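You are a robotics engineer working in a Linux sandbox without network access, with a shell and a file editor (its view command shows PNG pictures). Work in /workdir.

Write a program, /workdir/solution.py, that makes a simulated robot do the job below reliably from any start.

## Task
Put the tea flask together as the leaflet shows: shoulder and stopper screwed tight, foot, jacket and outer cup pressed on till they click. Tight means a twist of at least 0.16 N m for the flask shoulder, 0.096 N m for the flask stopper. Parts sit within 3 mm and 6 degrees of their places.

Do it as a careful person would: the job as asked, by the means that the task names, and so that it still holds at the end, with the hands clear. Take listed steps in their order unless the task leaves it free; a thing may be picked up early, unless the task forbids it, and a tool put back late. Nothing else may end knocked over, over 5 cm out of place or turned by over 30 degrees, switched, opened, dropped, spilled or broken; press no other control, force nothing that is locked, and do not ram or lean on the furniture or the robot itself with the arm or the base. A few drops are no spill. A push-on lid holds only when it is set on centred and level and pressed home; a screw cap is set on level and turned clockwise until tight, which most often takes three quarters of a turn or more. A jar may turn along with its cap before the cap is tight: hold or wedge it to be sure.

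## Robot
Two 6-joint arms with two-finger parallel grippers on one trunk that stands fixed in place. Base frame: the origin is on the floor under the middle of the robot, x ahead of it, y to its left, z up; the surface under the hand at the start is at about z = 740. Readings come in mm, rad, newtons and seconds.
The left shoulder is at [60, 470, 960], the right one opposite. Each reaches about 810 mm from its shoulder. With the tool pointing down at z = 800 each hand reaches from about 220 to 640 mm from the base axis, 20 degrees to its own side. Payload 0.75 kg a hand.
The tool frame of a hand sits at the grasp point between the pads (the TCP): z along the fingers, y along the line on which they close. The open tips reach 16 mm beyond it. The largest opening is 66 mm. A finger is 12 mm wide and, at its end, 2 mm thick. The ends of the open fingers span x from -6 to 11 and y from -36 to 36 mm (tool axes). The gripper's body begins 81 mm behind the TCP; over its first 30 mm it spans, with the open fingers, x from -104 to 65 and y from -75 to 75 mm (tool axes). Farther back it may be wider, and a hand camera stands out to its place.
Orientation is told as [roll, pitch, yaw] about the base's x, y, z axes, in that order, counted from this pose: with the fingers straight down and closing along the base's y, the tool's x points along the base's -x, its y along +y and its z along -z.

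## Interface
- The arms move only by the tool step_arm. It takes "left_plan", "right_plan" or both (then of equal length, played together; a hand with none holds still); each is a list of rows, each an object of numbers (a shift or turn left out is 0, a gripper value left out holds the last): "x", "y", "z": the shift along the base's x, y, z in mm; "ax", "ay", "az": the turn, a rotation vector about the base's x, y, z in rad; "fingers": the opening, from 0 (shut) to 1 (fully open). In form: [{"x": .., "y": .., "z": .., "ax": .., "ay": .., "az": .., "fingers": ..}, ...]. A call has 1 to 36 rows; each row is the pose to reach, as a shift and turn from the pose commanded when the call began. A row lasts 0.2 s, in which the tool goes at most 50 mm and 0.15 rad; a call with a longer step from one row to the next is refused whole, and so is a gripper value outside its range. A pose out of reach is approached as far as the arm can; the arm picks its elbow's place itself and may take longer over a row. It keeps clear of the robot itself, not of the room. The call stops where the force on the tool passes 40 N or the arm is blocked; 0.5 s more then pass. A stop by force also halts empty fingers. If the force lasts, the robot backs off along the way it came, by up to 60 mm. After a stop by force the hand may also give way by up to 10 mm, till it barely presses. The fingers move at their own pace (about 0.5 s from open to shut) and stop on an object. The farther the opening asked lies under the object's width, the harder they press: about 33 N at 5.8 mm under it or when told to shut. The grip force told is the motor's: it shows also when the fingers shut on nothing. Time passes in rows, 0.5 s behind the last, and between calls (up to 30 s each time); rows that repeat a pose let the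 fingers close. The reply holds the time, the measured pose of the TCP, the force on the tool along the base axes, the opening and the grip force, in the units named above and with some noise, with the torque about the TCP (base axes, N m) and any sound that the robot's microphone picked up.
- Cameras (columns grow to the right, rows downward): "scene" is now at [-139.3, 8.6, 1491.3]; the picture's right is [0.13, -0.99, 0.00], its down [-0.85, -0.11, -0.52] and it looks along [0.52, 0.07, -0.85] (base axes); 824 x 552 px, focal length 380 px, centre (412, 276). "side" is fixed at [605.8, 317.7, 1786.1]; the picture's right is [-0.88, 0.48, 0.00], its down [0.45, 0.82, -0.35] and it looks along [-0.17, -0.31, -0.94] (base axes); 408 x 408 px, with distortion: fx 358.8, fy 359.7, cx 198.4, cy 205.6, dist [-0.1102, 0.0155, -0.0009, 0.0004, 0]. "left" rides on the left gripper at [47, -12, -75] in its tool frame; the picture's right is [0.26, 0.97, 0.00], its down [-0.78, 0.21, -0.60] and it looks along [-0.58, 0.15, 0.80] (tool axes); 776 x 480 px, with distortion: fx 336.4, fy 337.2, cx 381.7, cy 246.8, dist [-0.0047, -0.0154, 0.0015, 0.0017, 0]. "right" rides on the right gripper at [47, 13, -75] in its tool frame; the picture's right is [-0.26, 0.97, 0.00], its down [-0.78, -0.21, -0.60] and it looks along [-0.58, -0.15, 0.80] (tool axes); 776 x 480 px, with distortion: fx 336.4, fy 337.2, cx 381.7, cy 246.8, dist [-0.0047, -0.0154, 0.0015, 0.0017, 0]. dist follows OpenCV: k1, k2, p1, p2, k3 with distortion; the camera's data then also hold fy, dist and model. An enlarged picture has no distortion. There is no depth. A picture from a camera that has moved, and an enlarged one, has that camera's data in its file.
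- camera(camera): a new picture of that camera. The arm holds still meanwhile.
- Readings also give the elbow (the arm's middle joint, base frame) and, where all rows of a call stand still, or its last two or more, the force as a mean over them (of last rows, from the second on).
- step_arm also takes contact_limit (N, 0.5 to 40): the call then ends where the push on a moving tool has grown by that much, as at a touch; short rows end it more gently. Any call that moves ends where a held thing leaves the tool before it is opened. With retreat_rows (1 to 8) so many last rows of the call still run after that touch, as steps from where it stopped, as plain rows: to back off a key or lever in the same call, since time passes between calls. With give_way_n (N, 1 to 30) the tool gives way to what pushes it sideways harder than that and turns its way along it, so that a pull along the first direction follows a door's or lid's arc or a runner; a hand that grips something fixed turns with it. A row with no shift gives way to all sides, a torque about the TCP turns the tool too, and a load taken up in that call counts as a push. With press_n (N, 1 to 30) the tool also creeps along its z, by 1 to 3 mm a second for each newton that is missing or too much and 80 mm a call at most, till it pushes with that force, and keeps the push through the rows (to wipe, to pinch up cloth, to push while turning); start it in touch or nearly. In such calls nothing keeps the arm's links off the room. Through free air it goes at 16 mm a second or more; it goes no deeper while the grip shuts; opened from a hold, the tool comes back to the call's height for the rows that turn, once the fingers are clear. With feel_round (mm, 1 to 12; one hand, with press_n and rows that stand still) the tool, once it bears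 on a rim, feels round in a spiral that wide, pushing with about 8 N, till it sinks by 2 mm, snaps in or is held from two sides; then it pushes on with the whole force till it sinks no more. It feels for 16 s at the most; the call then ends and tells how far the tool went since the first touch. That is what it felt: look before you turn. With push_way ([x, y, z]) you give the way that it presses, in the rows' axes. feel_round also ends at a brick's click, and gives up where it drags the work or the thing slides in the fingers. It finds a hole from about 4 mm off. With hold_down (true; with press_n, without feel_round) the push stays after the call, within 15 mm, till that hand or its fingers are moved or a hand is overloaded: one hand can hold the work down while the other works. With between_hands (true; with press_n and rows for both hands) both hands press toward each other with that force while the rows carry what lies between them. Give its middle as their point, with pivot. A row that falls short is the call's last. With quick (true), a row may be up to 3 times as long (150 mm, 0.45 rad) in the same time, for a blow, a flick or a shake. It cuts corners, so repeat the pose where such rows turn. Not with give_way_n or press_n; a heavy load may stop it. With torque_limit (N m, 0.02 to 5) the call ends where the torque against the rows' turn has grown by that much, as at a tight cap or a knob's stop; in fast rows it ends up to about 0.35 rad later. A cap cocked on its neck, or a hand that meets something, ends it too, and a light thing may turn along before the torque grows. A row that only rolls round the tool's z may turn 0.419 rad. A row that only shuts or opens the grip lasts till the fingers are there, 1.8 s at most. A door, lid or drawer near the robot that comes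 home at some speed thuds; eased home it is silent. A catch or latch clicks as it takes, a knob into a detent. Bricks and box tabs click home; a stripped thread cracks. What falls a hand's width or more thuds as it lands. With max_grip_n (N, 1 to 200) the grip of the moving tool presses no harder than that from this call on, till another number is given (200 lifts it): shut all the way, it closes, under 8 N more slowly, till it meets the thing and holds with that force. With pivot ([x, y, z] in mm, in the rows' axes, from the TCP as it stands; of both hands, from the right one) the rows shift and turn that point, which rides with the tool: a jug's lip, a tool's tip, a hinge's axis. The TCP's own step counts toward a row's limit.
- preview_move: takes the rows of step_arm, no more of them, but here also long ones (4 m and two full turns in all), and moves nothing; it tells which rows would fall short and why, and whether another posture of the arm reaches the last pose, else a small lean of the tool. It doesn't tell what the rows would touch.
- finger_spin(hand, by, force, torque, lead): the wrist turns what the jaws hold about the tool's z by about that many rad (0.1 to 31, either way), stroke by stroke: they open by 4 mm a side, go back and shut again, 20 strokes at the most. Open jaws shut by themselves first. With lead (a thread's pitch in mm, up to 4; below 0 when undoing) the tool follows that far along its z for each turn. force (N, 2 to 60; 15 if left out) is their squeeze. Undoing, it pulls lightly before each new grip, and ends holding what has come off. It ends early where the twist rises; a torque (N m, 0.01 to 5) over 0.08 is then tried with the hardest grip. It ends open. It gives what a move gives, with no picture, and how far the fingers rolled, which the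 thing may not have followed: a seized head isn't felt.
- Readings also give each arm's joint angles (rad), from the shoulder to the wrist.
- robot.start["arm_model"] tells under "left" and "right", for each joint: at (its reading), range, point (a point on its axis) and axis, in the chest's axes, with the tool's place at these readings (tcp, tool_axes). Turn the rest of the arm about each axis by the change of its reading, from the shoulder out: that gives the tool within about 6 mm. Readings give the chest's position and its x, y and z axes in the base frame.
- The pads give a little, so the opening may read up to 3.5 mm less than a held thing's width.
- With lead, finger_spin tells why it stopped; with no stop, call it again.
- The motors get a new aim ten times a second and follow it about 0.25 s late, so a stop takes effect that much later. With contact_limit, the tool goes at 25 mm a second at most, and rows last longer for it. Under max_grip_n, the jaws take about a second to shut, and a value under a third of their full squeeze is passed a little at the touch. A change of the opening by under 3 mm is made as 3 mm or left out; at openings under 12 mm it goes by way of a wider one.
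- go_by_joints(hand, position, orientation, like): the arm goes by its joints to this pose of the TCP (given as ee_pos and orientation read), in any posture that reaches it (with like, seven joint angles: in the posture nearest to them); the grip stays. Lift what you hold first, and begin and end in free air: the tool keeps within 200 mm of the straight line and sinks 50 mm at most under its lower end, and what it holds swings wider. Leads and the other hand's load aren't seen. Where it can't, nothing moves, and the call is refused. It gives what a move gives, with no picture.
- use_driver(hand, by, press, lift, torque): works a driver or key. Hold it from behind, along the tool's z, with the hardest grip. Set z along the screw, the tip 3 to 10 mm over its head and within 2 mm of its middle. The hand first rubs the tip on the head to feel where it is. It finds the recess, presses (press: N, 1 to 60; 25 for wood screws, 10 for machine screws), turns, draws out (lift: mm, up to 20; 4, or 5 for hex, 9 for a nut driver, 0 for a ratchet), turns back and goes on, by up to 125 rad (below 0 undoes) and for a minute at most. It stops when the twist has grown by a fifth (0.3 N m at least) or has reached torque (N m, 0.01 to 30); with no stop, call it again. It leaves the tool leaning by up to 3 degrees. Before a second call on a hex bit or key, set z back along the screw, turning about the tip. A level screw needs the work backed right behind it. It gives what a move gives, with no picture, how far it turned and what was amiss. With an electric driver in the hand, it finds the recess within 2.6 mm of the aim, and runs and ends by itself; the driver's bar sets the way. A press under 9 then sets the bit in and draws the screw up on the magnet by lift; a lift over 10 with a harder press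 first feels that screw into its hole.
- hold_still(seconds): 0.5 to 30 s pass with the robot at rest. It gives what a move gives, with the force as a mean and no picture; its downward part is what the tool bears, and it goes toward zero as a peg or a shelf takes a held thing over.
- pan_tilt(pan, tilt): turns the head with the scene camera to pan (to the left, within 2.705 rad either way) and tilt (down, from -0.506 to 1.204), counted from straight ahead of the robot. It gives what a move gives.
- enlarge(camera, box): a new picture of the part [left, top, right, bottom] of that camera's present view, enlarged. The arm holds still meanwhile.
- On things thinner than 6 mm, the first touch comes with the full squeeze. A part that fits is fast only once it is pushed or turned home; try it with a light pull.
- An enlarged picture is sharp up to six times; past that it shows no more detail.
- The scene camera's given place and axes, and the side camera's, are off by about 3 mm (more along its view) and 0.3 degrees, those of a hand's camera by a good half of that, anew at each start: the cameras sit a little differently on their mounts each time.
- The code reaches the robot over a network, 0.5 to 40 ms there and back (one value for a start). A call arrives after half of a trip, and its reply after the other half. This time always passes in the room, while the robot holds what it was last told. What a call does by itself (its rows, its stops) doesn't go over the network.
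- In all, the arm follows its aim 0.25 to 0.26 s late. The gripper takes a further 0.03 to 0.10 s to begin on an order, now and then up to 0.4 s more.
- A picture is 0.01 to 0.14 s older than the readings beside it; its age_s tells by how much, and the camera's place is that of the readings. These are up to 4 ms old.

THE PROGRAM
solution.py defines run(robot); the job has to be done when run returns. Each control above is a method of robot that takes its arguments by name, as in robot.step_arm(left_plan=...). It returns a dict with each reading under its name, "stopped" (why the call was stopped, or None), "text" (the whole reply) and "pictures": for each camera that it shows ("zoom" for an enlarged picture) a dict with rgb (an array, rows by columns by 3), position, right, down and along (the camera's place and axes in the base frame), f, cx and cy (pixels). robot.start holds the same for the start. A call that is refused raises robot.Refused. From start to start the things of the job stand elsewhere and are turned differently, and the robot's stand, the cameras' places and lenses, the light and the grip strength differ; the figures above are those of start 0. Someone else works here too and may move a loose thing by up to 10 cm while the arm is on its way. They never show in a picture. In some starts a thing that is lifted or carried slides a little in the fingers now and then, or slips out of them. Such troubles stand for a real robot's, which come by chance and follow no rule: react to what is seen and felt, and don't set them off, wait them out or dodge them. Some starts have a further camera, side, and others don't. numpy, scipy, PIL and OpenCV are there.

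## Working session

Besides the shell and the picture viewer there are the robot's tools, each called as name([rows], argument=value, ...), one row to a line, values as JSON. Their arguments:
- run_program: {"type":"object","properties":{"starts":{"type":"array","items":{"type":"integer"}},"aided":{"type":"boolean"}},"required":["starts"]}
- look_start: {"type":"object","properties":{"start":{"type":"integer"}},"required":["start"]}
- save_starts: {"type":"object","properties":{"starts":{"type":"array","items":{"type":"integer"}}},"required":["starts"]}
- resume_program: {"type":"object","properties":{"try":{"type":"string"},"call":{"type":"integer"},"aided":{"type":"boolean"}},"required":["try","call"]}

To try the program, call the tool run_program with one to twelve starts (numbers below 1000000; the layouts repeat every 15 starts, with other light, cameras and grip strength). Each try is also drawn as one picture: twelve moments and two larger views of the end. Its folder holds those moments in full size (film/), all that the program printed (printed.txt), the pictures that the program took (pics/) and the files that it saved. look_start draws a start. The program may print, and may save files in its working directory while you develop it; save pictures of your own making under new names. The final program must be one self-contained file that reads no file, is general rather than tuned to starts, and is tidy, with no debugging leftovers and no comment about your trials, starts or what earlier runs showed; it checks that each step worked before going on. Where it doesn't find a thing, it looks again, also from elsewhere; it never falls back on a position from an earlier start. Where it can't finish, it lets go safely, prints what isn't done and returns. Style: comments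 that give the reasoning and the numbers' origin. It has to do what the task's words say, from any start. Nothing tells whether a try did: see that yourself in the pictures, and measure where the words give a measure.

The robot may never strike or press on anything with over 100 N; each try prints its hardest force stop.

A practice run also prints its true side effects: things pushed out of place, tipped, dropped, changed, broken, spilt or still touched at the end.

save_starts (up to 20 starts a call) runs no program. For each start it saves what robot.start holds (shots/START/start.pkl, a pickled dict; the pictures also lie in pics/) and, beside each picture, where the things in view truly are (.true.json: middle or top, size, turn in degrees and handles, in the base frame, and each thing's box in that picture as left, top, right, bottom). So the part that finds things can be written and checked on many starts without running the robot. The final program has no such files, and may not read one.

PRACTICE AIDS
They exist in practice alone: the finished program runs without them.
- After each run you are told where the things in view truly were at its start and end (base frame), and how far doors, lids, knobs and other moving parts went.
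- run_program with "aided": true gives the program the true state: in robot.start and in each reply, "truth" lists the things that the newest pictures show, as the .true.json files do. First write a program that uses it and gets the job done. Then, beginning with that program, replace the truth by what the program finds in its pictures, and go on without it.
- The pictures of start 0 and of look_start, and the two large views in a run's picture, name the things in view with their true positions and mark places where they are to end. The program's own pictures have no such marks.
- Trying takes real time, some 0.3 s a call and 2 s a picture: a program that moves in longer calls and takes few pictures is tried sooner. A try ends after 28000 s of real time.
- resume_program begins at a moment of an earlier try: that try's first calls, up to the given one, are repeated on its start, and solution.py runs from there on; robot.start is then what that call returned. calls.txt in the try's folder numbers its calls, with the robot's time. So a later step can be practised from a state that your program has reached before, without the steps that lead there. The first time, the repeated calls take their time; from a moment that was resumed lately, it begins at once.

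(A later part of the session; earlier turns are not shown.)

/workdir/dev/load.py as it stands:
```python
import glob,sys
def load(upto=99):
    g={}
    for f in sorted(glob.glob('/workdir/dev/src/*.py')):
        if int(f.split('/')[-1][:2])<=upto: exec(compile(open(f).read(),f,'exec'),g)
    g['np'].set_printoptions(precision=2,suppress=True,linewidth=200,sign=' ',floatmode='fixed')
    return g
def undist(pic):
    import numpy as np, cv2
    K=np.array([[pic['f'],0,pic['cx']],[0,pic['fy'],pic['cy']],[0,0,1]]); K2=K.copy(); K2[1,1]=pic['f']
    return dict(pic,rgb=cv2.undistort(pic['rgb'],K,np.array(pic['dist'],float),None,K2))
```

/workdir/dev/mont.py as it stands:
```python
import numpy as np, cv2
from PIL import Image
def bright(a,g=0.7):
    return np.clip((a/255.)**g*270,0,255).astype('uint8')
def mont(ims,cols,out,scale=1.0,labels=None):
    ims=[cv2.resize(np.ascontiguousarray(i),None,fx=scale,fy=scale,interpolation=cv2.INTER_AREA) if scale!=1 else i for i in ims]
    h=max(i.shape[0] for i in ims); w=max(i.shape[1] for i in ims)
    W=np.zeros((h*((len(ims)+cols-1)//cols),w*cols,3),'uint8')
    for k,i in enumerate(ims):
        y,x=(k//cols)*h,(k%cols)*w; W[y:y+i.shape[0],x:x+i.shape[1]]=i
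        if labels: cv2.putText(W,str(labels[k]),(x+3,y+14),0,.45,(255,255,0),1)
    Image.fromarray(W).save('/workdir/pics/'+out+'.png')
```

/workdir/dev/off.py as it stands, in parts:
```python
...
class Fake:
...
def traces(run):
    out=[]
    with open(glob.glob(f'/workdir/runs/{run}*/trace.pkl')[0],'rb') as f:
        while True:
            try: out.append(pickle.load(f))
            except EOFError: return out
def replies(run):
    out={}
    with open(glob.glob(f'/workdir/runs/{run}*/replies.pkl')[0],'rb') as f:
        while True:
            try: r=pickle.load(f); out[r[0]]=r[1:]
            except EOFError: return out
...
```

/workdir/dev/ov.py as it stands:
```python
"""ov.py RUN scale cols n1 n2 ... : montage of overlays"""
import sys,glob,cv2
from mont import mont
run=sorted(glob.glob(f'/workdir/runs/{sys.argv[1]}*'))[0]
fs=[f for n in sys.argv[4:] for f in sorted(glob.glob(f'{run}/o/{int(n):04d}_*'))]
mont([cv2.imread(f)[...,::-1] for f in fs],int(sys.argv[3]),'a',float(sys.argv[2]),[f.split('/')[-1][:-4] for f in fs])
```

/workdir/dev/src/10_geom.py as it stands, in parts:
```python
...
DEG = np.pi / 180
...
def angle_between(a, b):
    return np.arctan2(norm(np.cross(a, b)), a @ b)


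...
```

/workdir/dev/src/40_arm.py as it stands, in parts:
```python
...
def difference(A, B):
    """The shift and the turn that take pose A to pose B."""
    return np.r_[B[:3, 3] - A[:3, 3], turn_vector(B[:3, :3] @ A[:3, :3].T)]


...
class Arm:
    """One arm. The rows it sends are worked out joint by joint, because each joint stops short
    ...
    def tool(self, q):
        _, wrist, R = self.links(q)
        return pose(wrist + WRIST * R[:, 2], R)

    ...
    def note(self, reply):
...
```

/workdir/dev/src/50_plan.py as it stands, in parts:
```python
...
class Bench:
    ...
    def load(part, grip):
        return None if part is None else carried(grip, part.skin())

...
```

View /workdir/pics/a.png

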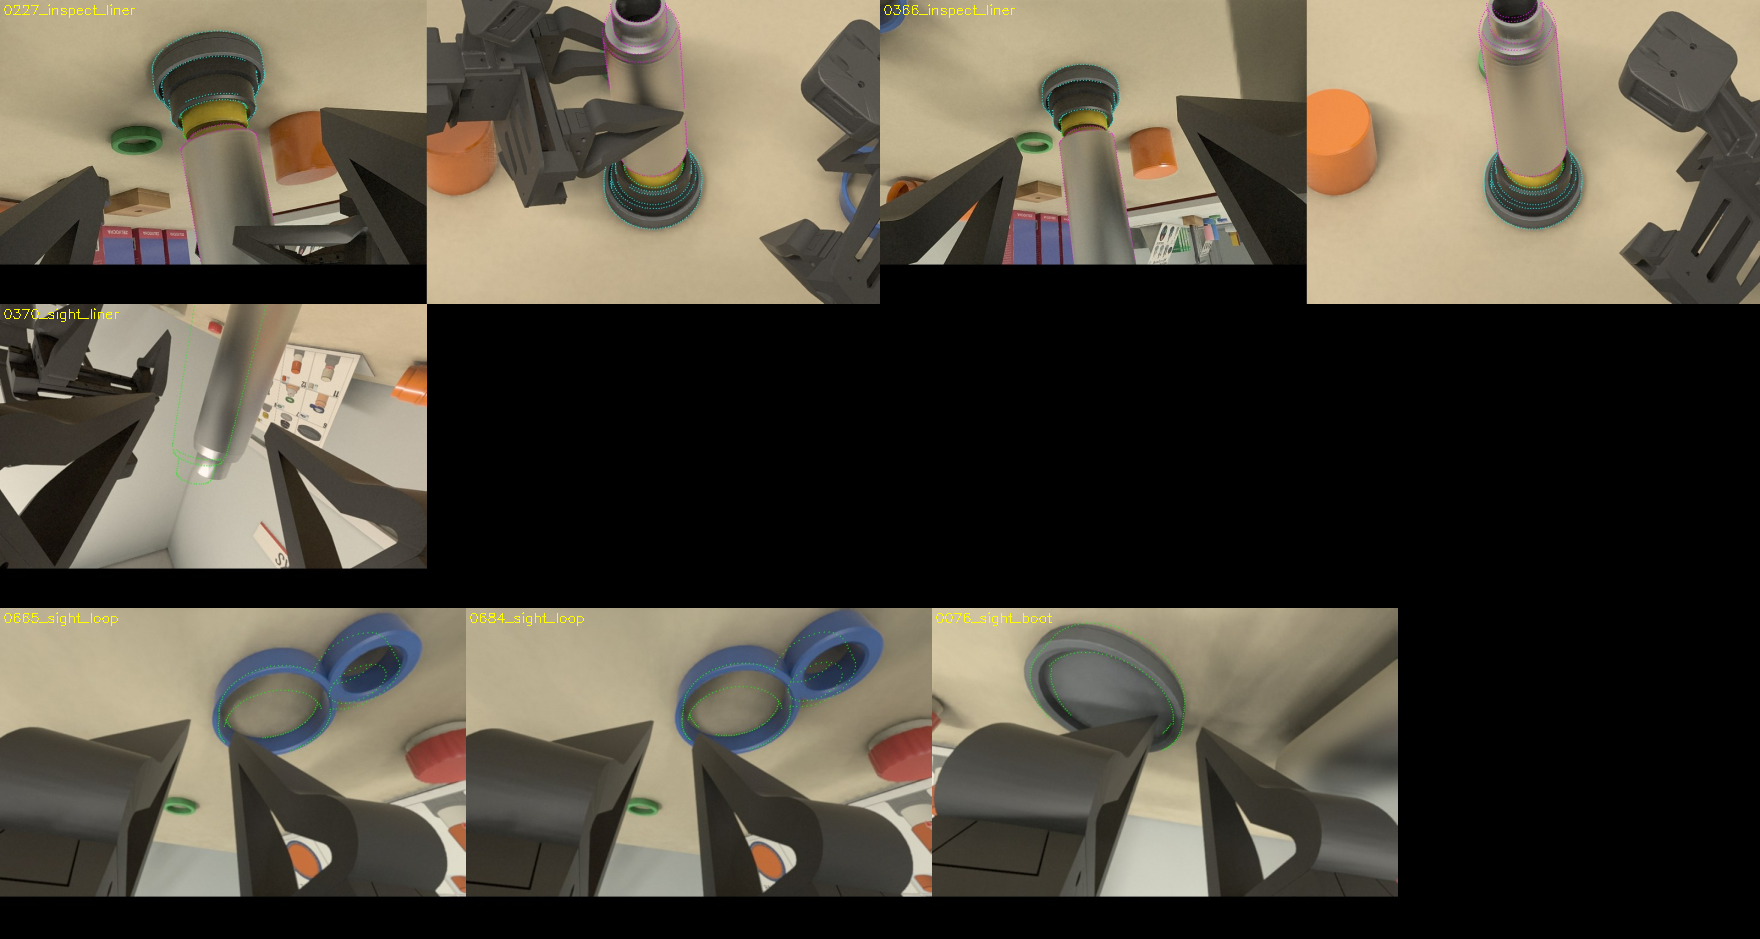

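```bash
cd /workdir/runs && awk '$1<=100' 024_start5/printed.txt | grep -v "lower" | cut -c1-170 | head -64; grep -h "sight.*" 024_start5/printed.txt | awk '$1>100 && $1<660' | cut -c1-110 | awk '{k=$4} k!=p{print} {p=k}'
```

```text
11 calibrate [-0.83 -0.99 -0.28] 0.98
12 calibrate [ 0.76 -0.15  1.96] 1.01
12 ==== checkpoint boot sim 10.4 real 8 cpu 1
21 found jacket (array([386.77, 632.08, 771.15]), array([ 0.77, -0.64,  0.01])) TRUE [389.0, 643.0, 772.0] size [65.0, 65.0, 158.0] tilt 89 yaw 140.0 z [737.0, 806.0]
21 found liner (array([600.60, 298.82, 762.73]), array([-1.00,  0.09,  0.02])) TRUE [603.0, 309.0, 764.0] size [47.0, 47.0, 170.0] tilt 90 yaw -95.0 z [740.0, 787.0]
21 found shoulder (array([386.63,  85.03, 767.00]), array([-0.00, -0.00,  1.00])) TRUE [389.0, 94.0, 767.0] size [60.0, 60.0, 54.0] tilt 0 yaw 142.0 z [740.0, 794.0]
21 found outer cup (array([295.43, 496.75, 766.00]), array([-0.00, -0.00,  1.00])) TRUE [297.0, 507.0, 766.0] size [57.0, 57.0, 52.0] tilt 0 yaw 18.0 z [740.0, 792.0]
21 found inner cup (array([421.13, -89.62, 763.50]), array([-0.00,  0.00,  1.00])) TRUE [424.0, -81.0, 764.0] size [49.0, 49.0, 47.0] tilt 0 yaw -59.0 z [740.0, 787.0]
21 found strainer (array([562.80, 170.47, 767.00]), array([0.00, 0.00, 1.00])) TRUE [566.0, 180.0, 767.0] size [33.0, 33.0, 54.0] tilt 0 yaw -178.0 z [740.0, 794.0]
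21 found foot (array([381.15, 344.23, 755.00]), array([-0.00, -0.00,  1.00])) TRUE [384.0, 354.0, 755.0] size [59.0, 59.0, 30.0] tilt 0 yaw 3.0 z [740.0, 770.0]
21 found loop (array([551.85,  41.69, 748.00]), array([0.00, 0.00, 1.00])) TRUE [562.0, 64.0, 748.0] size [98.0, 68.0, 16.0] tilt 0 yaw 62.0 z [740.0, 756.0]
21 found stopper (array([671.80,  59.58, 753.00]), array([ 0.00, -0.00,  1.00])) TRUE [675.0, 69.0, 753.0] size [39.0, 39.0, 26.0] tilt 0 yaw 153.0 z [740.0, 766.0]
21 found cushion (array([455.12, 171.20, 752.00]), array([0.00, 0.00, 1.00])) TRUE [458.0, 180.0, 752.0] size [40.0, 38.0, 24.0] tilt 0 yaw -11.0 z [740.0, 764.0]
21 found boot (array([653.57, 189.22, 746.50]), array([-0.00, -0.00,  1.00])) TRUE [657.0, 200.0, 746.0] size [69.0, 69.0, 13.0] tilt 0 yaw 126.0 z [740.0, 753.0]
21 found gasket (array([ 536.63, -152.32,  745.00]), array([-0.00,  0.00,  1.00])) TRUE [539.0, -143.0, 745.0] size [45.0, 45.0, 10.0] tilt 0 yaw -57.0 z [740.0, 750.0]
22 ferry shoulder left lean 0.00 [386.63  85.03 767.00] -> [470.00 416.00 740.00]
26 sight left shoulder [ -0.69 -13.12  -1.89] [-0.90  0.43 -1.23] support 0.82
26   miss 56.00 [-11.28 -10.73   3.09] 1.19
28 sight left shoulder [-1.13  0.92 -0.29] [-0.43 -0.28  0.02] support 0.75
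28   miss 56.00 [-1.38 -0.31 -0.45] 0.70
28   miss 27.00 [ -1.38  -0.31 -29.45] 0.70
30 sight left shoulder [-1.50 -0.51  0.12] [ 0.38 -0.35 -0.14] support 0.73
30   miss 27.00 [ 0.89 -2.14  0.09] 0.46
30   miss 0 [  0.89  -2.14 -26.91] 0.46
33 sight left shoulder [-0.38 -0.49  1.25] [ 0.55  0.09 -0.07] support 0.78
33   miss 0 [ 0.59  0.33 -1.35] 0.41
34 gripped shoulder 39.90 41
36 held shoulder [-0.48 -0.41 -0.03] [-0.34  0.27 -0.00] 0.79 39.90 TRUE [388.0, 93.0, 805.0] size [60.0, 60.0, 54.0] tilt 0 yaw 142.0 z [778.0, 831.0]
47 locate shoulder [-11.51   0.64] 0.89 TRUE [463.0, 426.0, 767.0] size [60.0, 60.0, 54.0] tilt 0 yaw -177.0 z [740.0, 794.0]
48 ferry boot left lean 22.00 [653.57 189.22 746.50] -> [340.00 130.00 740.00]
51 sight left boot [-1.40 -2.47 12.87] [ 2.94  2.35 -0.64] support 0.83
51   miss 40.00 [ 2.97 -1.02 -8.00] 3.38
51   miss 11.00 [  2.97  -1.02 -37.00] 3.38
55 sight left boot [-1.65  3.15  0.16] [-0.35  0.74  0.43] support 0.79
55   miss 11.00 [3.97 3.41 0.53] 0.75
58 sight left boot [ 0.38 -0.63  0.44] [ 0.07 -0.15 -0.08] support 0.79
58   miss 11.00 [-0.74 -0.70 -0.13] 0.23
58   miss 0 [ -0.74  -0.70 -11.13] 0.23
64 sight left boot [0.17 0.83 1.82] [0.18 0.68 0.15] support 0.65
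64   miss 0 [-0.52  0.75 -1.69] 0.55
70 sight left boot [-0.28  0.16 -1.30] [-0.53 -0.07  0.01] support 0.75
70   miss 0 [-1.56 -0.52 -0.30] 0.57
76 sight left boot [-0.20 -0.74  2.57] [ 0.36  0.32 -0.14] support 0.59
76 TROUBLE boot the boot is not where it was
91 ferry boot left lean 22.00 [654.15 186.78 746.50] -> [340.00 130.00 740.00]
95 sight left boot [ 7.94 -2.37 18.27] [ 0.38 -1.89  0.18] support 0.89
95   miss 40.00 [-15.22   0.07 -13.14] 1.97
97 sight left boot [-0.39  2.00  1.59] [-0.57  0.79  0.38] support 0.75
97   miss 40.00 [ 1.68  1.67 -0.45] 0.89
97   miss 11.00 [  1.68   1.67 -29.45] 0.89
103 sight left boot [-1.16  0.91 -0.99] [-0.62 -0.08  0.07] support 0.79
133 sight left foot [-5.18 -2.48 -3.48] [-0.49 -1.73 -0.32] support 0.95
181 sight left cushion [ 7.44 -6.77 -2.85] [-0.86 -3.44 -0.42] support 1.00
225 sight left liner [ -5.95  -4.68 -12.47] [-1.54 -0.78 -0.61] support 0.82
338 sight left jacket [-8.79 -2.47 -5.97] [-2.45  1.50 -0.80] support 0.90
```

```bash
cd /workdir/dev && cat > t16.py <<'E'
from off import *
def obs(run):
    txt=open(glob.glob(f'/workdir/runs/{run}')[0]+'/printed.txt').read().splitlines(); R={}
    with open(f'/workdir/runs/{run}/replies.pkl','rb') as f:
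        while True:
            try: r=pickle.load(f)
            except EOFError: break
            if r[1]=='step_arm': R[r[0]]={k:v for k,v in r[3].items() if k!='pictures'}
    TR=traces(run+'/../'+run); out=[]; A={n:Arm(Fake(),n) for n in('left','right')}; last=None
    for l in txt:
        w=l.split()
        if len(w)>2 and w[1]=='sight': last=w[2]
        if len(w)>2 and w[1]=='gripped':
            t=next(t for t in TR if t['call']>int(w[0]) and t['arm']==last); a=A[last]; a.note(R[t['call']])
            if not out or out[-1][1]!=w[2] or len(out)<3: out.append((last,w[2],a.read.copy(),t['q'],t['side']))
    return out
if __name__=='__main__':
  D={}
  for run in sys.argv[1:]:
    D[run]=O=obs(run); A={n:Arm(Fake(),n) for n in('left','right')}; print(run)
    for n,p,r,q,s in O[:14]:
        a=A[n]; d=difference(a.tool(r),a.tool(q)); print(f' {n[0]} {p:9}',((q-r)/DEG).round(1),'pos',d[:3].round(),'q',r.round(1))
  pickle.dump(D,open('obs.pkl','wb'))
E
python3 t16.py 024_start0 024_start5 024_start11 024_start14 | sed 's/0\([] ]\)/\1/g' | cut -c1-150
```

```text
024_start0
 l boot      [-0.6  0.9 -1.5  3.0  3.3 -0.9] pos [-3.0  8.0 -2.0] q [-0.7  1.0  0.7 -0.0  1.3  1.6]
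 l boot      [-0.4  0.6 -0.4  2.5  2.3 -2.2] pos [-2.0  7.0 -3.0] q [-0.8  0.6  1.6 -0.0  0.9  0.1]
 l foot      [ 0.1 -0.7  1.7  1.0 -0.1 -2.7] pos [-4.0  7.0 -2.0] q [-0.5  0.8  1.1 -0.0  1.2  0.0]
 l cushion   [ 0.1 -0.9  2.6  1.0 -1.5 -0.3] pos [-4.0  6.0 -4.0] q [-0.5  0.9  1.1 -0.0  0.7  0.0]
 l liner     [ 0.6  0.2  0.6  0.5  1.2 -0.4] pos [-5.0  9.0 -3.0] q [-0.6  0.3  2.0 -0.0  0.7 -2.7]
 l jacket    [-0.4  0.1  0.5  2.6  1.3 -3.3] pos [-4.0  8.0 -2.0] q [-0.8  0.2  2.3 -0.0  0.7  0.6]
 r loop      [ 1.2 -0.2  0.6  0.1 -1.5  1.2] pos [-7.0 11.0  1.0] q [ 0.4  0.3  2.3 -0.9 -0.2  0.6]
 l gasket    [-0.1  0.8 -0.9  1.4  2.6 -1.8] pos [-1.0  7.0 -4.0] q [-1.0  1.0  0.8 -0.0  1.3  0.8]
 l shoulder  [-0.1  1.5 -1.9  1.2  3.2  0.1] pos [ 1.0  7.0 -6.0] q [-1.2  0.9  0.9 -0.0  1.3  0.0]
024_start5
 l shoulder  [-1.3  1.4 -2.4 -0.2  0.6  0.0] pos [ -4.0 -15.0  -1.0] q [-0.8  0.7  1.4  0.0  1.1 -0.0]
 l boot      [-1.1 -0.0 -0.5 -0.5  0.1  0.9] pos [ -4.0 -14.0   3.0] q [-0.4  1.0  0.8  0.1  0.9 -0.3]
 l foot      [-1.9 -0.8  1.6 -0.1 -3.0  0.1] pos [ -3.0 -12.0  -1.0] q [-0.3  0.3  2.1  0.0  0.8 -0.0]
 l cushion   [-1.6 -0.6  1.4  0.2 -3.3  0.9] pos [ -4.0 -13.0  -1.0] q [-0.6  0.7  1.4 -0.0  1.1 -0.0]
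 l liner     [-0.7 -0.8  1.7 -2.5 -2.5  2.2] pos [ -4.0 -13.0   0.0] q [-0.3  0.8  1.3  0.1  0.9  2.8]
 l jacket    [-0.9 -0.6  1.4 -1.0 -0.6  1.4] pos [ -2.0 -10.0  -1.0] q [ 0.4  0.4  2.0  0.0  0.8  1.1]
024_start11
 l outer     [ 3.3 -0.7  1.2 -5.5  1.4  3.5] pos [  1.0  16.0   0.0] q [-0.9  0.7  1.4  0.1  1.0 -0.1]
 l boot      [ 3.1  1.0 -2.1 -4.6  4.5  3.2] pos [ 2.0 14.0 -0.0] q [-0.6  0.7  1.5  0.1  0.9  0.0]
 l foot      [ 2.4 -0.3  0.3 -2.5  2.2 -3.1] pos [11.0 23.0 -4.0] q [-0.7  0.8  1.1  0.0  0.4  0.1]
 l cushion   [ 3.7  0.4 -0.7 -5.6  2.3  5.1] pos [ 0.0 14.0 -1.0] q [-0.4  0.5  1.7  0.1  0.9 -0.1]
 l liner     [ 2.7 -0.6  1.7 -0.4 -1.3 -2.1] pos [-3.0 13.0 -2.0] q [-0.5  0.2  2.3  0.2  0.8  0.5]
 l jacket    [ 2.0  1.0 -2.0  3.4  6.5 -4.6] pos [-3.0 24.0 -3.0] q [-0.3  0.2  2.3  0.2  0.4  2.5]
 r loop      [ 1.0  1.3 -2.5 -0.7  0.7  4.0] pos [ 0.0 10.0 -1.0] q [ 0.5  1.0  0.8  0.1  1.2 -0.6]
 l gasket    [ 2.6 -1.0  1.5 -4.2  2.4  1.9] pos [  4.0  17.0   2.0] q [-1.0  1.0  0.8  0.1  1.3  1.5]
 r stopper   [ 0.7  2.6 -4.9  0.2  2.6  0.2] pos [ 0.0 11.0 -2.0] q [ 0.8  0.9  1.0 -0.0  1.0  0.0]
024_start14
 l boot      [-2.2  1.5 -2.4  4.9  2.7 -4.6] pos [-1.0 -5.0 -2.0] q [-0.7  0.5  1.8 -0.1  0.9  0.1]
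 l foot      [-1.8  1.3 -2.2  3.8  1.7 -2.5] pos [-4.0 -6.0 -3.0] q [-0.7  1.0  0.8 -0.1  1.1  0.0]
 l foot      [-2.0  1.4 -2.6  2.9  4.1 -2.3] pos [-2.0 -7.0 -0.0] q [-0.1  0.5  1.8 -0.1  0.8  0.0]
 l cushion   [-2.2  0.4 -0.3  4.2  0.2 -4.2] pos [-2.0 -5.0 -2.0] q [-0.4  0.6  1.6 -0.1  1.0  0.1]
 l liner     [-1.8 -0.0  0.4  2.4 -1.2 -1.3] pos [ 3.0 -5.0 -1.0] q [-0.1  0.3  2.2  0.3  0.8  0.9]
```

```bash
cd /workdir/dev && cat > t17.py <<'E'
from off import *
D=pickle.load(open('obs.pkl','rb')); A={n:Arm(Fake(),n) for n in('left','right')}
for run,O in D.items():
    print(run)
    for n,p,r,q,s in O[:14]:
        a=A[n]; d=difference(a.tool(r),a.tool(q)); R=a.tool(r)[:3,:3]; W=a.tool(np.r_[r[:5],0])[:3,:3]
        f=lambda v:' '.join(f'{x:5.1f}' for x in v)
        print(f' {n[0]} {p:9} base',f(d[3:]/DEG),' wrist',f(d[3:]@W/DEG),' q1 q5 q6',f(r[[0,4,5]]),'lean',round(angle_between(-Z,R[:,2])/DEG))
E
python3 t17.py
```

```text
024_start0
 l boot      base   4.0   0.3  -0.3  wrist  -2.9   2.7   0.3  q1 q5 q6  -0.7   1.3   1.6 lean 4
 l boot      base   3.1   0.2   0.2  wrist  -2.0   2.4  -0.2  q1 q5 q6  -0.8   0.9   0.1 lean 3
 l foot      base   1.3   0.4   2.4  wrist  -1.0   1.0  -2.4  q1 q5 q6  -0.5   1.2   0.0 lean 1
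 l cushion   base   0.7  -0.2   0.1  wrist  -0.6   0.2   0.3  q1 q5 q6  -0.5   0.7   0.0 lean 30
 l liner     base   1.3   1.5   0.6  wrist  -0.4   2.0  -0.6  q1 q5 q6  -0.6   0.7  -2.7 lean 2
 l jacket    base   2.5   0.2   0.8  wrist  -1.7   1.9  -0.8  q1 q5 q6  -0.8   0.7   0.6 lean 2
 r loop      base   1.8   0.3   0.8  wrist  -0.8  -1.7   0.3  q1 q5 q6   0.4  -0.2   0.6 lean 36
 l gasket    base   2.8   0.3   1.3  wrist  -1.4   2.4  -1.3  q1 q5 q6  -1.0   1.3   0.8 lean 3
 l shoulder  base   3.0   0.1  -0.5  wrist  -1.1   2.8   0.5  q1 q5 q6  -1.2   1.3   0.0 lean 3
024_start5
 l shoulder  base  -0.4  -0.2  -1.3  wrist   0.1  -0.5   1.3  q1 q5 q6  -0.8   1.1  -0.0 lean 1
 l boot      base  -0.3  -0.2  -1.8  wrist   0.7  -0.5   1.6  q1 q5 q6  -0.4   0.9  -0.3 lean 22
 l foot      base  -0.9  -2.0  -2.0  wrist   0.1  -2.2   2.0  q1 q5 q6  -0.3   0.8  -0.0 lean 2
 l cushion   base  -1.4  -2.2  -2.6  wrist  -0.2  -2.5   2.6  q1 q5 q6  -0.6   1.1  -0.0 lean 2
 l liner     base  -2.2  -0.8  -1.8  wrist   2.0  -1.7   1.2  q1 q5 q6  -0.3   0.9   2.8 lean 13
 l jacket    base  -0.7  -0.1  -1.6  wrist   0.7   0.2   1.6  q1 q5 q6   0.4   0.8   1.1 lean 1
024_start11
 l outer     base  -1.6   4.9   2.4  wrist   4.8   1.9  -2.4  q1 q5 q6  -0.9   1.0  -0.1 lean 5
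 l boot      base  -1.3   5.0   2.4  wrist   3.9   3.5  -2.4  q1 q5 q6  -0.6   0.9   0.0 lean 5
 l foot      base  -2.2   4.6   5.3  wrist  -0.7   2.1  -7.0  q1 q5 q6  -0.7   0.4   0.1 lean 47
 l cushion   base  -3.1   3.7   2.0  wrist   4.4   2.0  -2.1  q1 q5 q6  -0.4   0.9  -0.1 lean 5
 l liner     base  -0.3  -0.4   5.0  wrist   1.1   0.1  -4.9  q1 q5 q6  -0.5   0.8   0.5 lean 15
 l jacket    base   3.4   4.1   4.8  wrist  -2.3   5.8  -3.5  q1 q5 q6  -0.3   0.4   2.5 lean 18
 r loop      base  -0.0  -0.1  -2.6  wrist   0.4  -0.4   2.5  q1 q5 q6   0.5   1.2  -0.6 lean 11
 l gasket    base   0.4   5.0   1.7  wrist   4.1   2.9  -1.7  q1 q5 q6  -1.0   1.3   1.5 lean 5
 r stopper   base  -0.2   0.4   0.4  wrist  -0.3   0.4  -0.3  q1 q5 q6   0.8   1.0   0.0 lean 13
024_start14
 l boot      base   4.0  -0.9  -0.8  wrist  -3.8   1.7   0.7  q1 q5 q6  -0.7   0.9   0.1 lean 4
 l foot      base   3.0  -1.4  -0.2  wrist  -3.1   0.8   0.8  q1 q5 q6  -0.7   1.1   0.0 lean 13
 l foot      base   2.4   2.8  -1.6  wrist  -2.2   2.9   1.6  q1 q5 q6  -0.1   0.8   0.0 lean 4
 l cushion   base   3.3  -0.9  -0.5  wrist  -3.4   0.2   0.4  q1 q5 q6  -0.4   1.0   0.1 lean 3
 l liner     base   1.2  -1.2  -2.7  wrist  -2.0  -1.1   2.2  q1 q5 q6  -0.1   0.8   0.9 lean 15
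```

```bash
cd /workdir/runs && awk '($1>=77 && $1<=165) || ($1>=458 && $1<=560)' 024_start11/printed.txt | grep -v "lower" | cut -c1-150 | sed 's/sight \(left\|right\)/s/; s/support//' | head -110
```

```text
77 glance strainer 0.00 0
77 glance shoulder 0.00 0
77 ferry foot left lean 43.00 [631.81  27.09 755.00] -> [580.00 570.00 740.00]
80 s foot [ 2.95 17.83  4.90] [0.64 5.35 5.16]  0.91
80   miss 47.00 [12.80 22.95 -5.38] 4.72
82 s foot [ 0.28  2.64 -2.77] [-1.55 -0.03  0.74]  0.98
82   miss 47.00 [3.92 3.21 1.97] 0.66
82   miss 18.00 [  3.92   3.21 -27.03] 0.66
86 s foot [-0.50 -0.14 -1.05] [-0.42 -0.20 -0.10]  0.94
86   miss 18.00 [ 1.41 -0.58  0.91] 0.39
86   miss 0 [  1.41  -0.58 -17.09] 0.39
90 s foot [-0.30  0.25 -0.38] [-0.18  0.04  0.02]  0.97
90   miss 0 [0.04 0.38 0.34] 0.15
91 gripped foot 55.00 52.60
92   !! step_arm [] stopped in row 9 (left hand): the held thing left the tool; the commanded pose is now the measured one
92 TROUBLE foot the left arm was stopped: stopped in row 9 (left hand): the held thing left the tool; the commanded pose is now the measured one
103 flask [-0.28 -0.30] [-4.96 -2.20] [0.91 0.73]
103 found foot (array([622.44,  14.78, 755.00]), array([-0.00,  0.00,  1.00])) TRUE [622.0, 6.0, 755.0] size [59.0, 59.0, 30.0] tilt 0 yaw -136.0 z [7
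104 ferry foot left lean 43.00 [622.44  14.78 755.00] -> [580.00 570.00 740.00]
108 s foot [ 0.54 -0.07  2.08] [-3.12  3.01  0.07]  0.99
108   miss 47.00 [ 1.08 -2.50  1.78] 2.08
108   miss 18.00 [  1.08  -2.50 -27.22] 2.08
113 s foot [-0.16 -0.18 -0.74] [-0.60  0.05 -0.06]  0.98
113   miss 18.00 [ 0.81 -0.50  1.20] 0.40
113   miss 0 [  0.81  -0.50 -16.80] 0.40
116 s foot [ 0.04  0.36 -0.05] [-0.10 -0.21  0.08]  0.96
116   miss 0 [-0.13  0.79 -0.10] 0.25
117 gripped foot 50.80 52.60
119 held foot [0.73 1.00 0.84] [0.16 0.32 0.00] 0.97 50.80 TRUE [623.0, 8.0, 793.0] size [59.0, 59.0, 30.0] tilt 0 yaw -136.0 z [778.0, 808.0]
134 locate foot [ 5.59 31.13] 0.99 TRUE [589.0, 591.0, 755.0] size [59.0, 59.0, 30.0] tilt 0 yaw -81.0 z [740.0, 770.0]
139 s foot [-1.02  7.30  4.33] [ 0.18 -3.42  0.80]  0.67
139   miss 47.00 [-6.32  4.50 -8.30] 3.73
139   miss 18.00 [ -6.32   4.50 -37.30] 3.73
141 s foot [0.86 6.06 2.60] [-1.61  0.45  0.56]  0.63
141   miss 18.00 [-0.92  2.19 -2.37] 2.00
146 s foot [ 0.36  1.61 -0.14] [-1.06  0.51  0.14]  0.64
146   miss 18.00 [-0.25 -0.72 -0.03] 1.25
146   miss 0 [ -0.25  -0.72 -18.03] 1.25
148 s foot [ 0.93  1.40 -1.35] [-0.48  0.36  0.09]  0.61
148   miss 0 [-0.21  1.15  1.07] 0.53
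149 gripped foot 57.60 52.60
149 TROUBLE foot the fingers missed the foot
159 flask [-1.09 -0.33] [-5.28 -0.39] [0.89 0.74]
163 s foot [ 7.74 -3.73 -7.05] [-5.37  0.30 -0.81]  0.95
163   miss 47.00 [ -3.58 -13.85  10.57] 5.29
165 s foot [ 0.11  0.53 -0.72] [-0.14 -0.13  0.05]  0.91
165   miss 47.00 [-1.45  0.25  1.87] 0.32
165   miss 18.00 [ -1.45   0.25 -27.13] 0.32
458 glance gasket 0.00 0
458 glance stopper 0.00 0
458 glance outer cup 0.00 0
458 ferry loop right lean 12.00 [ 620.73 -184.75  748.00] -> [272.00  20.00 740.00]
465 s loop [ 2.76  9.20 13.53] [ 0.88 -1.56 -3.03]  0.97
465   miss 40.00 [-13.45  -1.16  -9.74] 1.10
467 s loop [-0.49  0.65  0.03] [-0.20 -0.01 -0.11]  0.96
467   miss 40.00 [-4.07 -1.82 -1.00] 0.11
467   miss 11.00 [ -4.07  -1.82 -30.00] 0.11
473 s loop [ 0.46 -0.05  0.25] [-0.01  0.09 -0.02]  0.95
473   miss 11.00 [-2.98 -1.83 -1.90] 0.21
479 s loop [-0.09 -0.06  0.08] [0.03 0.09 0.00]  0.96
479   miss 11.00 [-4.39 -2.23 -3.42] 0.12
485 s loop [ 0.20 -0.16  0.14] [-0.02 -0.03  0.03]  0.96
485   miss 11.00 [-3.98 -1.25 -2.52] 0.13
491 s loop [-0.06  0.15 -0.03] [ 0.01  0.06 -0.00]  0.96
491   miss 11.00 [-2.68 -2.71 -1.83] 0.23
491   miss 0 [ -2.68  -2.71 -12.83] 0.23
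497 s loop [-0.00 -0.01 -0.15] [0.03 0.04 0.01]  0.96
497   miss 0 [-4.45 -2.31 -1.78] 0.42
503 s loop [ 0.10 -0.08  0.18] [-0.04  0.03  0.02]  0.95
503   miss 0 [-3.21 -2.62 -1.87] 0.28
509 s loop [ 0.09 -0.09 -0.22] [-0.04 -0.05 -0.01]  0.95
509   miss 0 [-4.94 -2.30 -4.26] 0.39
515 s loop [-0.08  0.04  0.13] [ 0.07 -0.01  0.08]  0.95
515   miss 0 [-5.31 -1.91 -4.28] 0.45
521 s loop [ 0.07  0.06 -0.18] [-0.02 -0.06 -0.12]  0.95
521   miss 0 [-5.97 -2.15 -5.01] 0.49
527 s loop [-0.11  0.19  0.19] [-0.00 -0.02  0.04]  0.96
527 TROUBLE loop the hand does not get round the loop
538 flask [0.53 0.11] [0.77 0.19] [0.90 0.84]
539 ferry loop right lean 12.00 [ 620.75 -184.75  748.00] -> [272.00  20.00 740.00]
543 s loop [-2.50  2.32 -0.01] [ 0.54  0.71 -3.88]  0.97
543   miss 40.00 [-0.71  0.14  2.62] 0.34
543   miss 11.00 [ -0.71   0.14 -26.38] 0.34
545 s loop [-0.07  0.29  0.34] [-0.17 -0.00 -0.12]  0.95
545   miss 11.00 [0.37 0.53 0.99] 0.23
545   miss 0 [  0.37   0.53 -10.01] 0.23
547 s loop [ 0.21  0.04 -0.10] [-0.02  0.12  0.06]  0.96
547   miss 0 [0.26 0.54 1.14] 0.35
548 gripped loop 3.10 4
550 held loop [0.54 1.40 0.07] [-0.60 -0.81  1.42] 0.97 3.10 TRUE [623.0, -206.0, 786.0] size [98.0, 68.0, 16.0] tilt 0 yaw -74.0 z [777.0, 794.0]
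```

```bash
cd /workdir/dev && python3 - <<'E'
from off import *
TR=traces('024_start11')
f=lambda v:' '.join(f'{x:5.2f}' for x in v)
for t in TR:
    if 460<=t['call']<=484 or 540<=t['call']<=547: print(t['call'],t['arm'][0],t['n'],'move',f((t['aim']-t['aim0'])/DEG),'| err',f((t['q']-t['aim'])/DEG),'| lag',f(t['lag']/DEG))
E
python3 ov.py 024_start11 0.5 3 146 90 473
```

```text
461 l 35 move 80.33 -20.87 -53.00  3.26 147.48 27.40 | err -0.09  0.03  0.20 -0.00 -0.71  0.16 | lag -0.16 -0.04  0.94  0.19 -0.43 -0.18
463 r 18 move -39.48 24.21 -50.26 14.60 59.34 -41.40 | err -0.04  1.51 -2.46  0.11  2.04 -0.09 | lag  0.15  2.17 -2.34 -0.71  2.05  0.69
466 r 4 move -0.47 -1.08  4.40  0.47 -2.12 -3.60 | err -0.12  1.05 -2.43  0.28  1.27 -0.07 | lag  0.06  4.74 -3.01 -0.50  2.60  0.69
468 r 5 move  0.31  2.93  0.13 -0.01 -3.03 -0.12 | err  0.31  1.03 -2.39  0.17  1.31 -0.23 | lag -0.12  2.14 -2.54 -0.52  2.64  0.51
469 r 2 move -0.31 -1.01  2.35 -0.17 -1.28  0.23 | err  0.06  0.79 -1.81 -1.69  0.96  1.60 | lag  0.20  4.81 -2.76 -0.56  2.29  0.55
470 r 2 move -0.06 -0.79  1.82  1.68 -0.97 -1.59 | err -0.03  0.80 -2.19 -0.23  1.28  0.01 | lag  0.13  4.85 -3.14 -0.87  2.61  0.68
471 r 2 move  0.03 -0.80  2.18  0.23 -1.28 -0.01 | err  0.25  0.77 -2.16 -0.04  1.16  0.08 | lag -0.09  4.82 -3.11 -0.75  2.49  0.76
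472 r 2 move -0.25 -0.77  2.16  0.04 -1.16 -0.08 | err -0.07  0.71 -1.89  0.13  1.21 -0.11 | lag  0.08  4.76 -2.84 -0.59  2.54  0.59
474 r 2 move  0.11 -0.84  2.18 -0.15 -1.43  0.09 | err  0.03  0.87 -2.11 -0.83  1.12  0.75 | lag -0.24  4.92 -3.06 -0.21  2.45  0.17
475 r 2 move -0.03 -0.88  2.12  0.83 -1.13 -0.74 | err  0.12  0.87 -2.39 -0.05  1.35  0.34 | lag -0.14  4.92 -3.34 -0.74  2.68  1.01
476 r 2 move -0.12 -0.87  2.38  0.06 -1.34 -0.34 | err -0.09  0.89 -2.27  0.05  1.37 -0.14 | lag  0.04  4.94 -3.22 -0.65  2.70  0.63
477 r 2 move  0.09 -0.89  2.27 -0.05 -1.37  0.14 | err  0.07  0.77 -1.87 -0.94  0.90  0.61 | lag -0.15  4.82 -2.82 -0.57  2.23  0.26
478 r 2 move -0.07 -0.78  1.87  0.94 -0.91 -0.61 | err  0.01  0.81 -2.44 -0.21  1.43  0.39 | lag  0.11  4.85 -3.39 -0.89  2.76  1.12
480 r 2 move  0.00 -0.80  2.44  0.14 -1.50 -0.36 | err -0.08  0.78 -2.25  0.19  1.47 -0.34 | lag  0.02  4.83 -3.20 -0.56  2.80  0.51
481 r 2 move  0.08 -0.78  2.25 -0.18 -1.47  0.33 | err -0.05  0.65 -1.75 -0.32  1.00  0.27 | lag -0.25  4.69 -2.70 -0.23  2.33  0.11
482 r 2 move  0.05 -0.65  1.76  0.32 -1.01 -0.27 | err  0.15  0.59 -1.55 -0.24  0.64  0.09 | lag -0.07  4.64 -2.50 -0.93  1.97  0.83
483 r 2 move -0.15 -0.59  1.56  0.24 -0.64 -0.09 | err  0.07  0.63 -2.17 -0.03  1.14 -0.02 | lag  0.15  4.67 -3.12 -0.80  2.47  0.75
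484 r 2 move -0.07 -0.62  2.16  0.03 -1.13  0.02 | err  0.06  0.65 -1.91 -0.01  1.12 -0.02 | lag  0.16  4.70 -2.86 -0.78  2.45  0.74
541 r 23 move 42.42 72.16 -65.27  6.80 -16.85 -16.80 | err  0.06  0.35 -0.19 -0.00 -0.16 -0.01 | lag -0.11  0.52  0.66 -0.10  0.17  0.29
544 r 5 move  0.29  3.76 -2.41 -0.12 -1.37 -3.66 | err -0.01  0.20 -0.16  0.16  0.15 -0.15 | lag -0.16  0.47  0.63  0.21  0.43  0.15
546 r 3 move  0.07  1.42 -0.88  0.05 -0.77 -0.04 | err  0.04  0.28 -0.41 -0.04  0.37  0.10 | lag -0.11  0.62  0.33 -0.14  0.69  0.35
```

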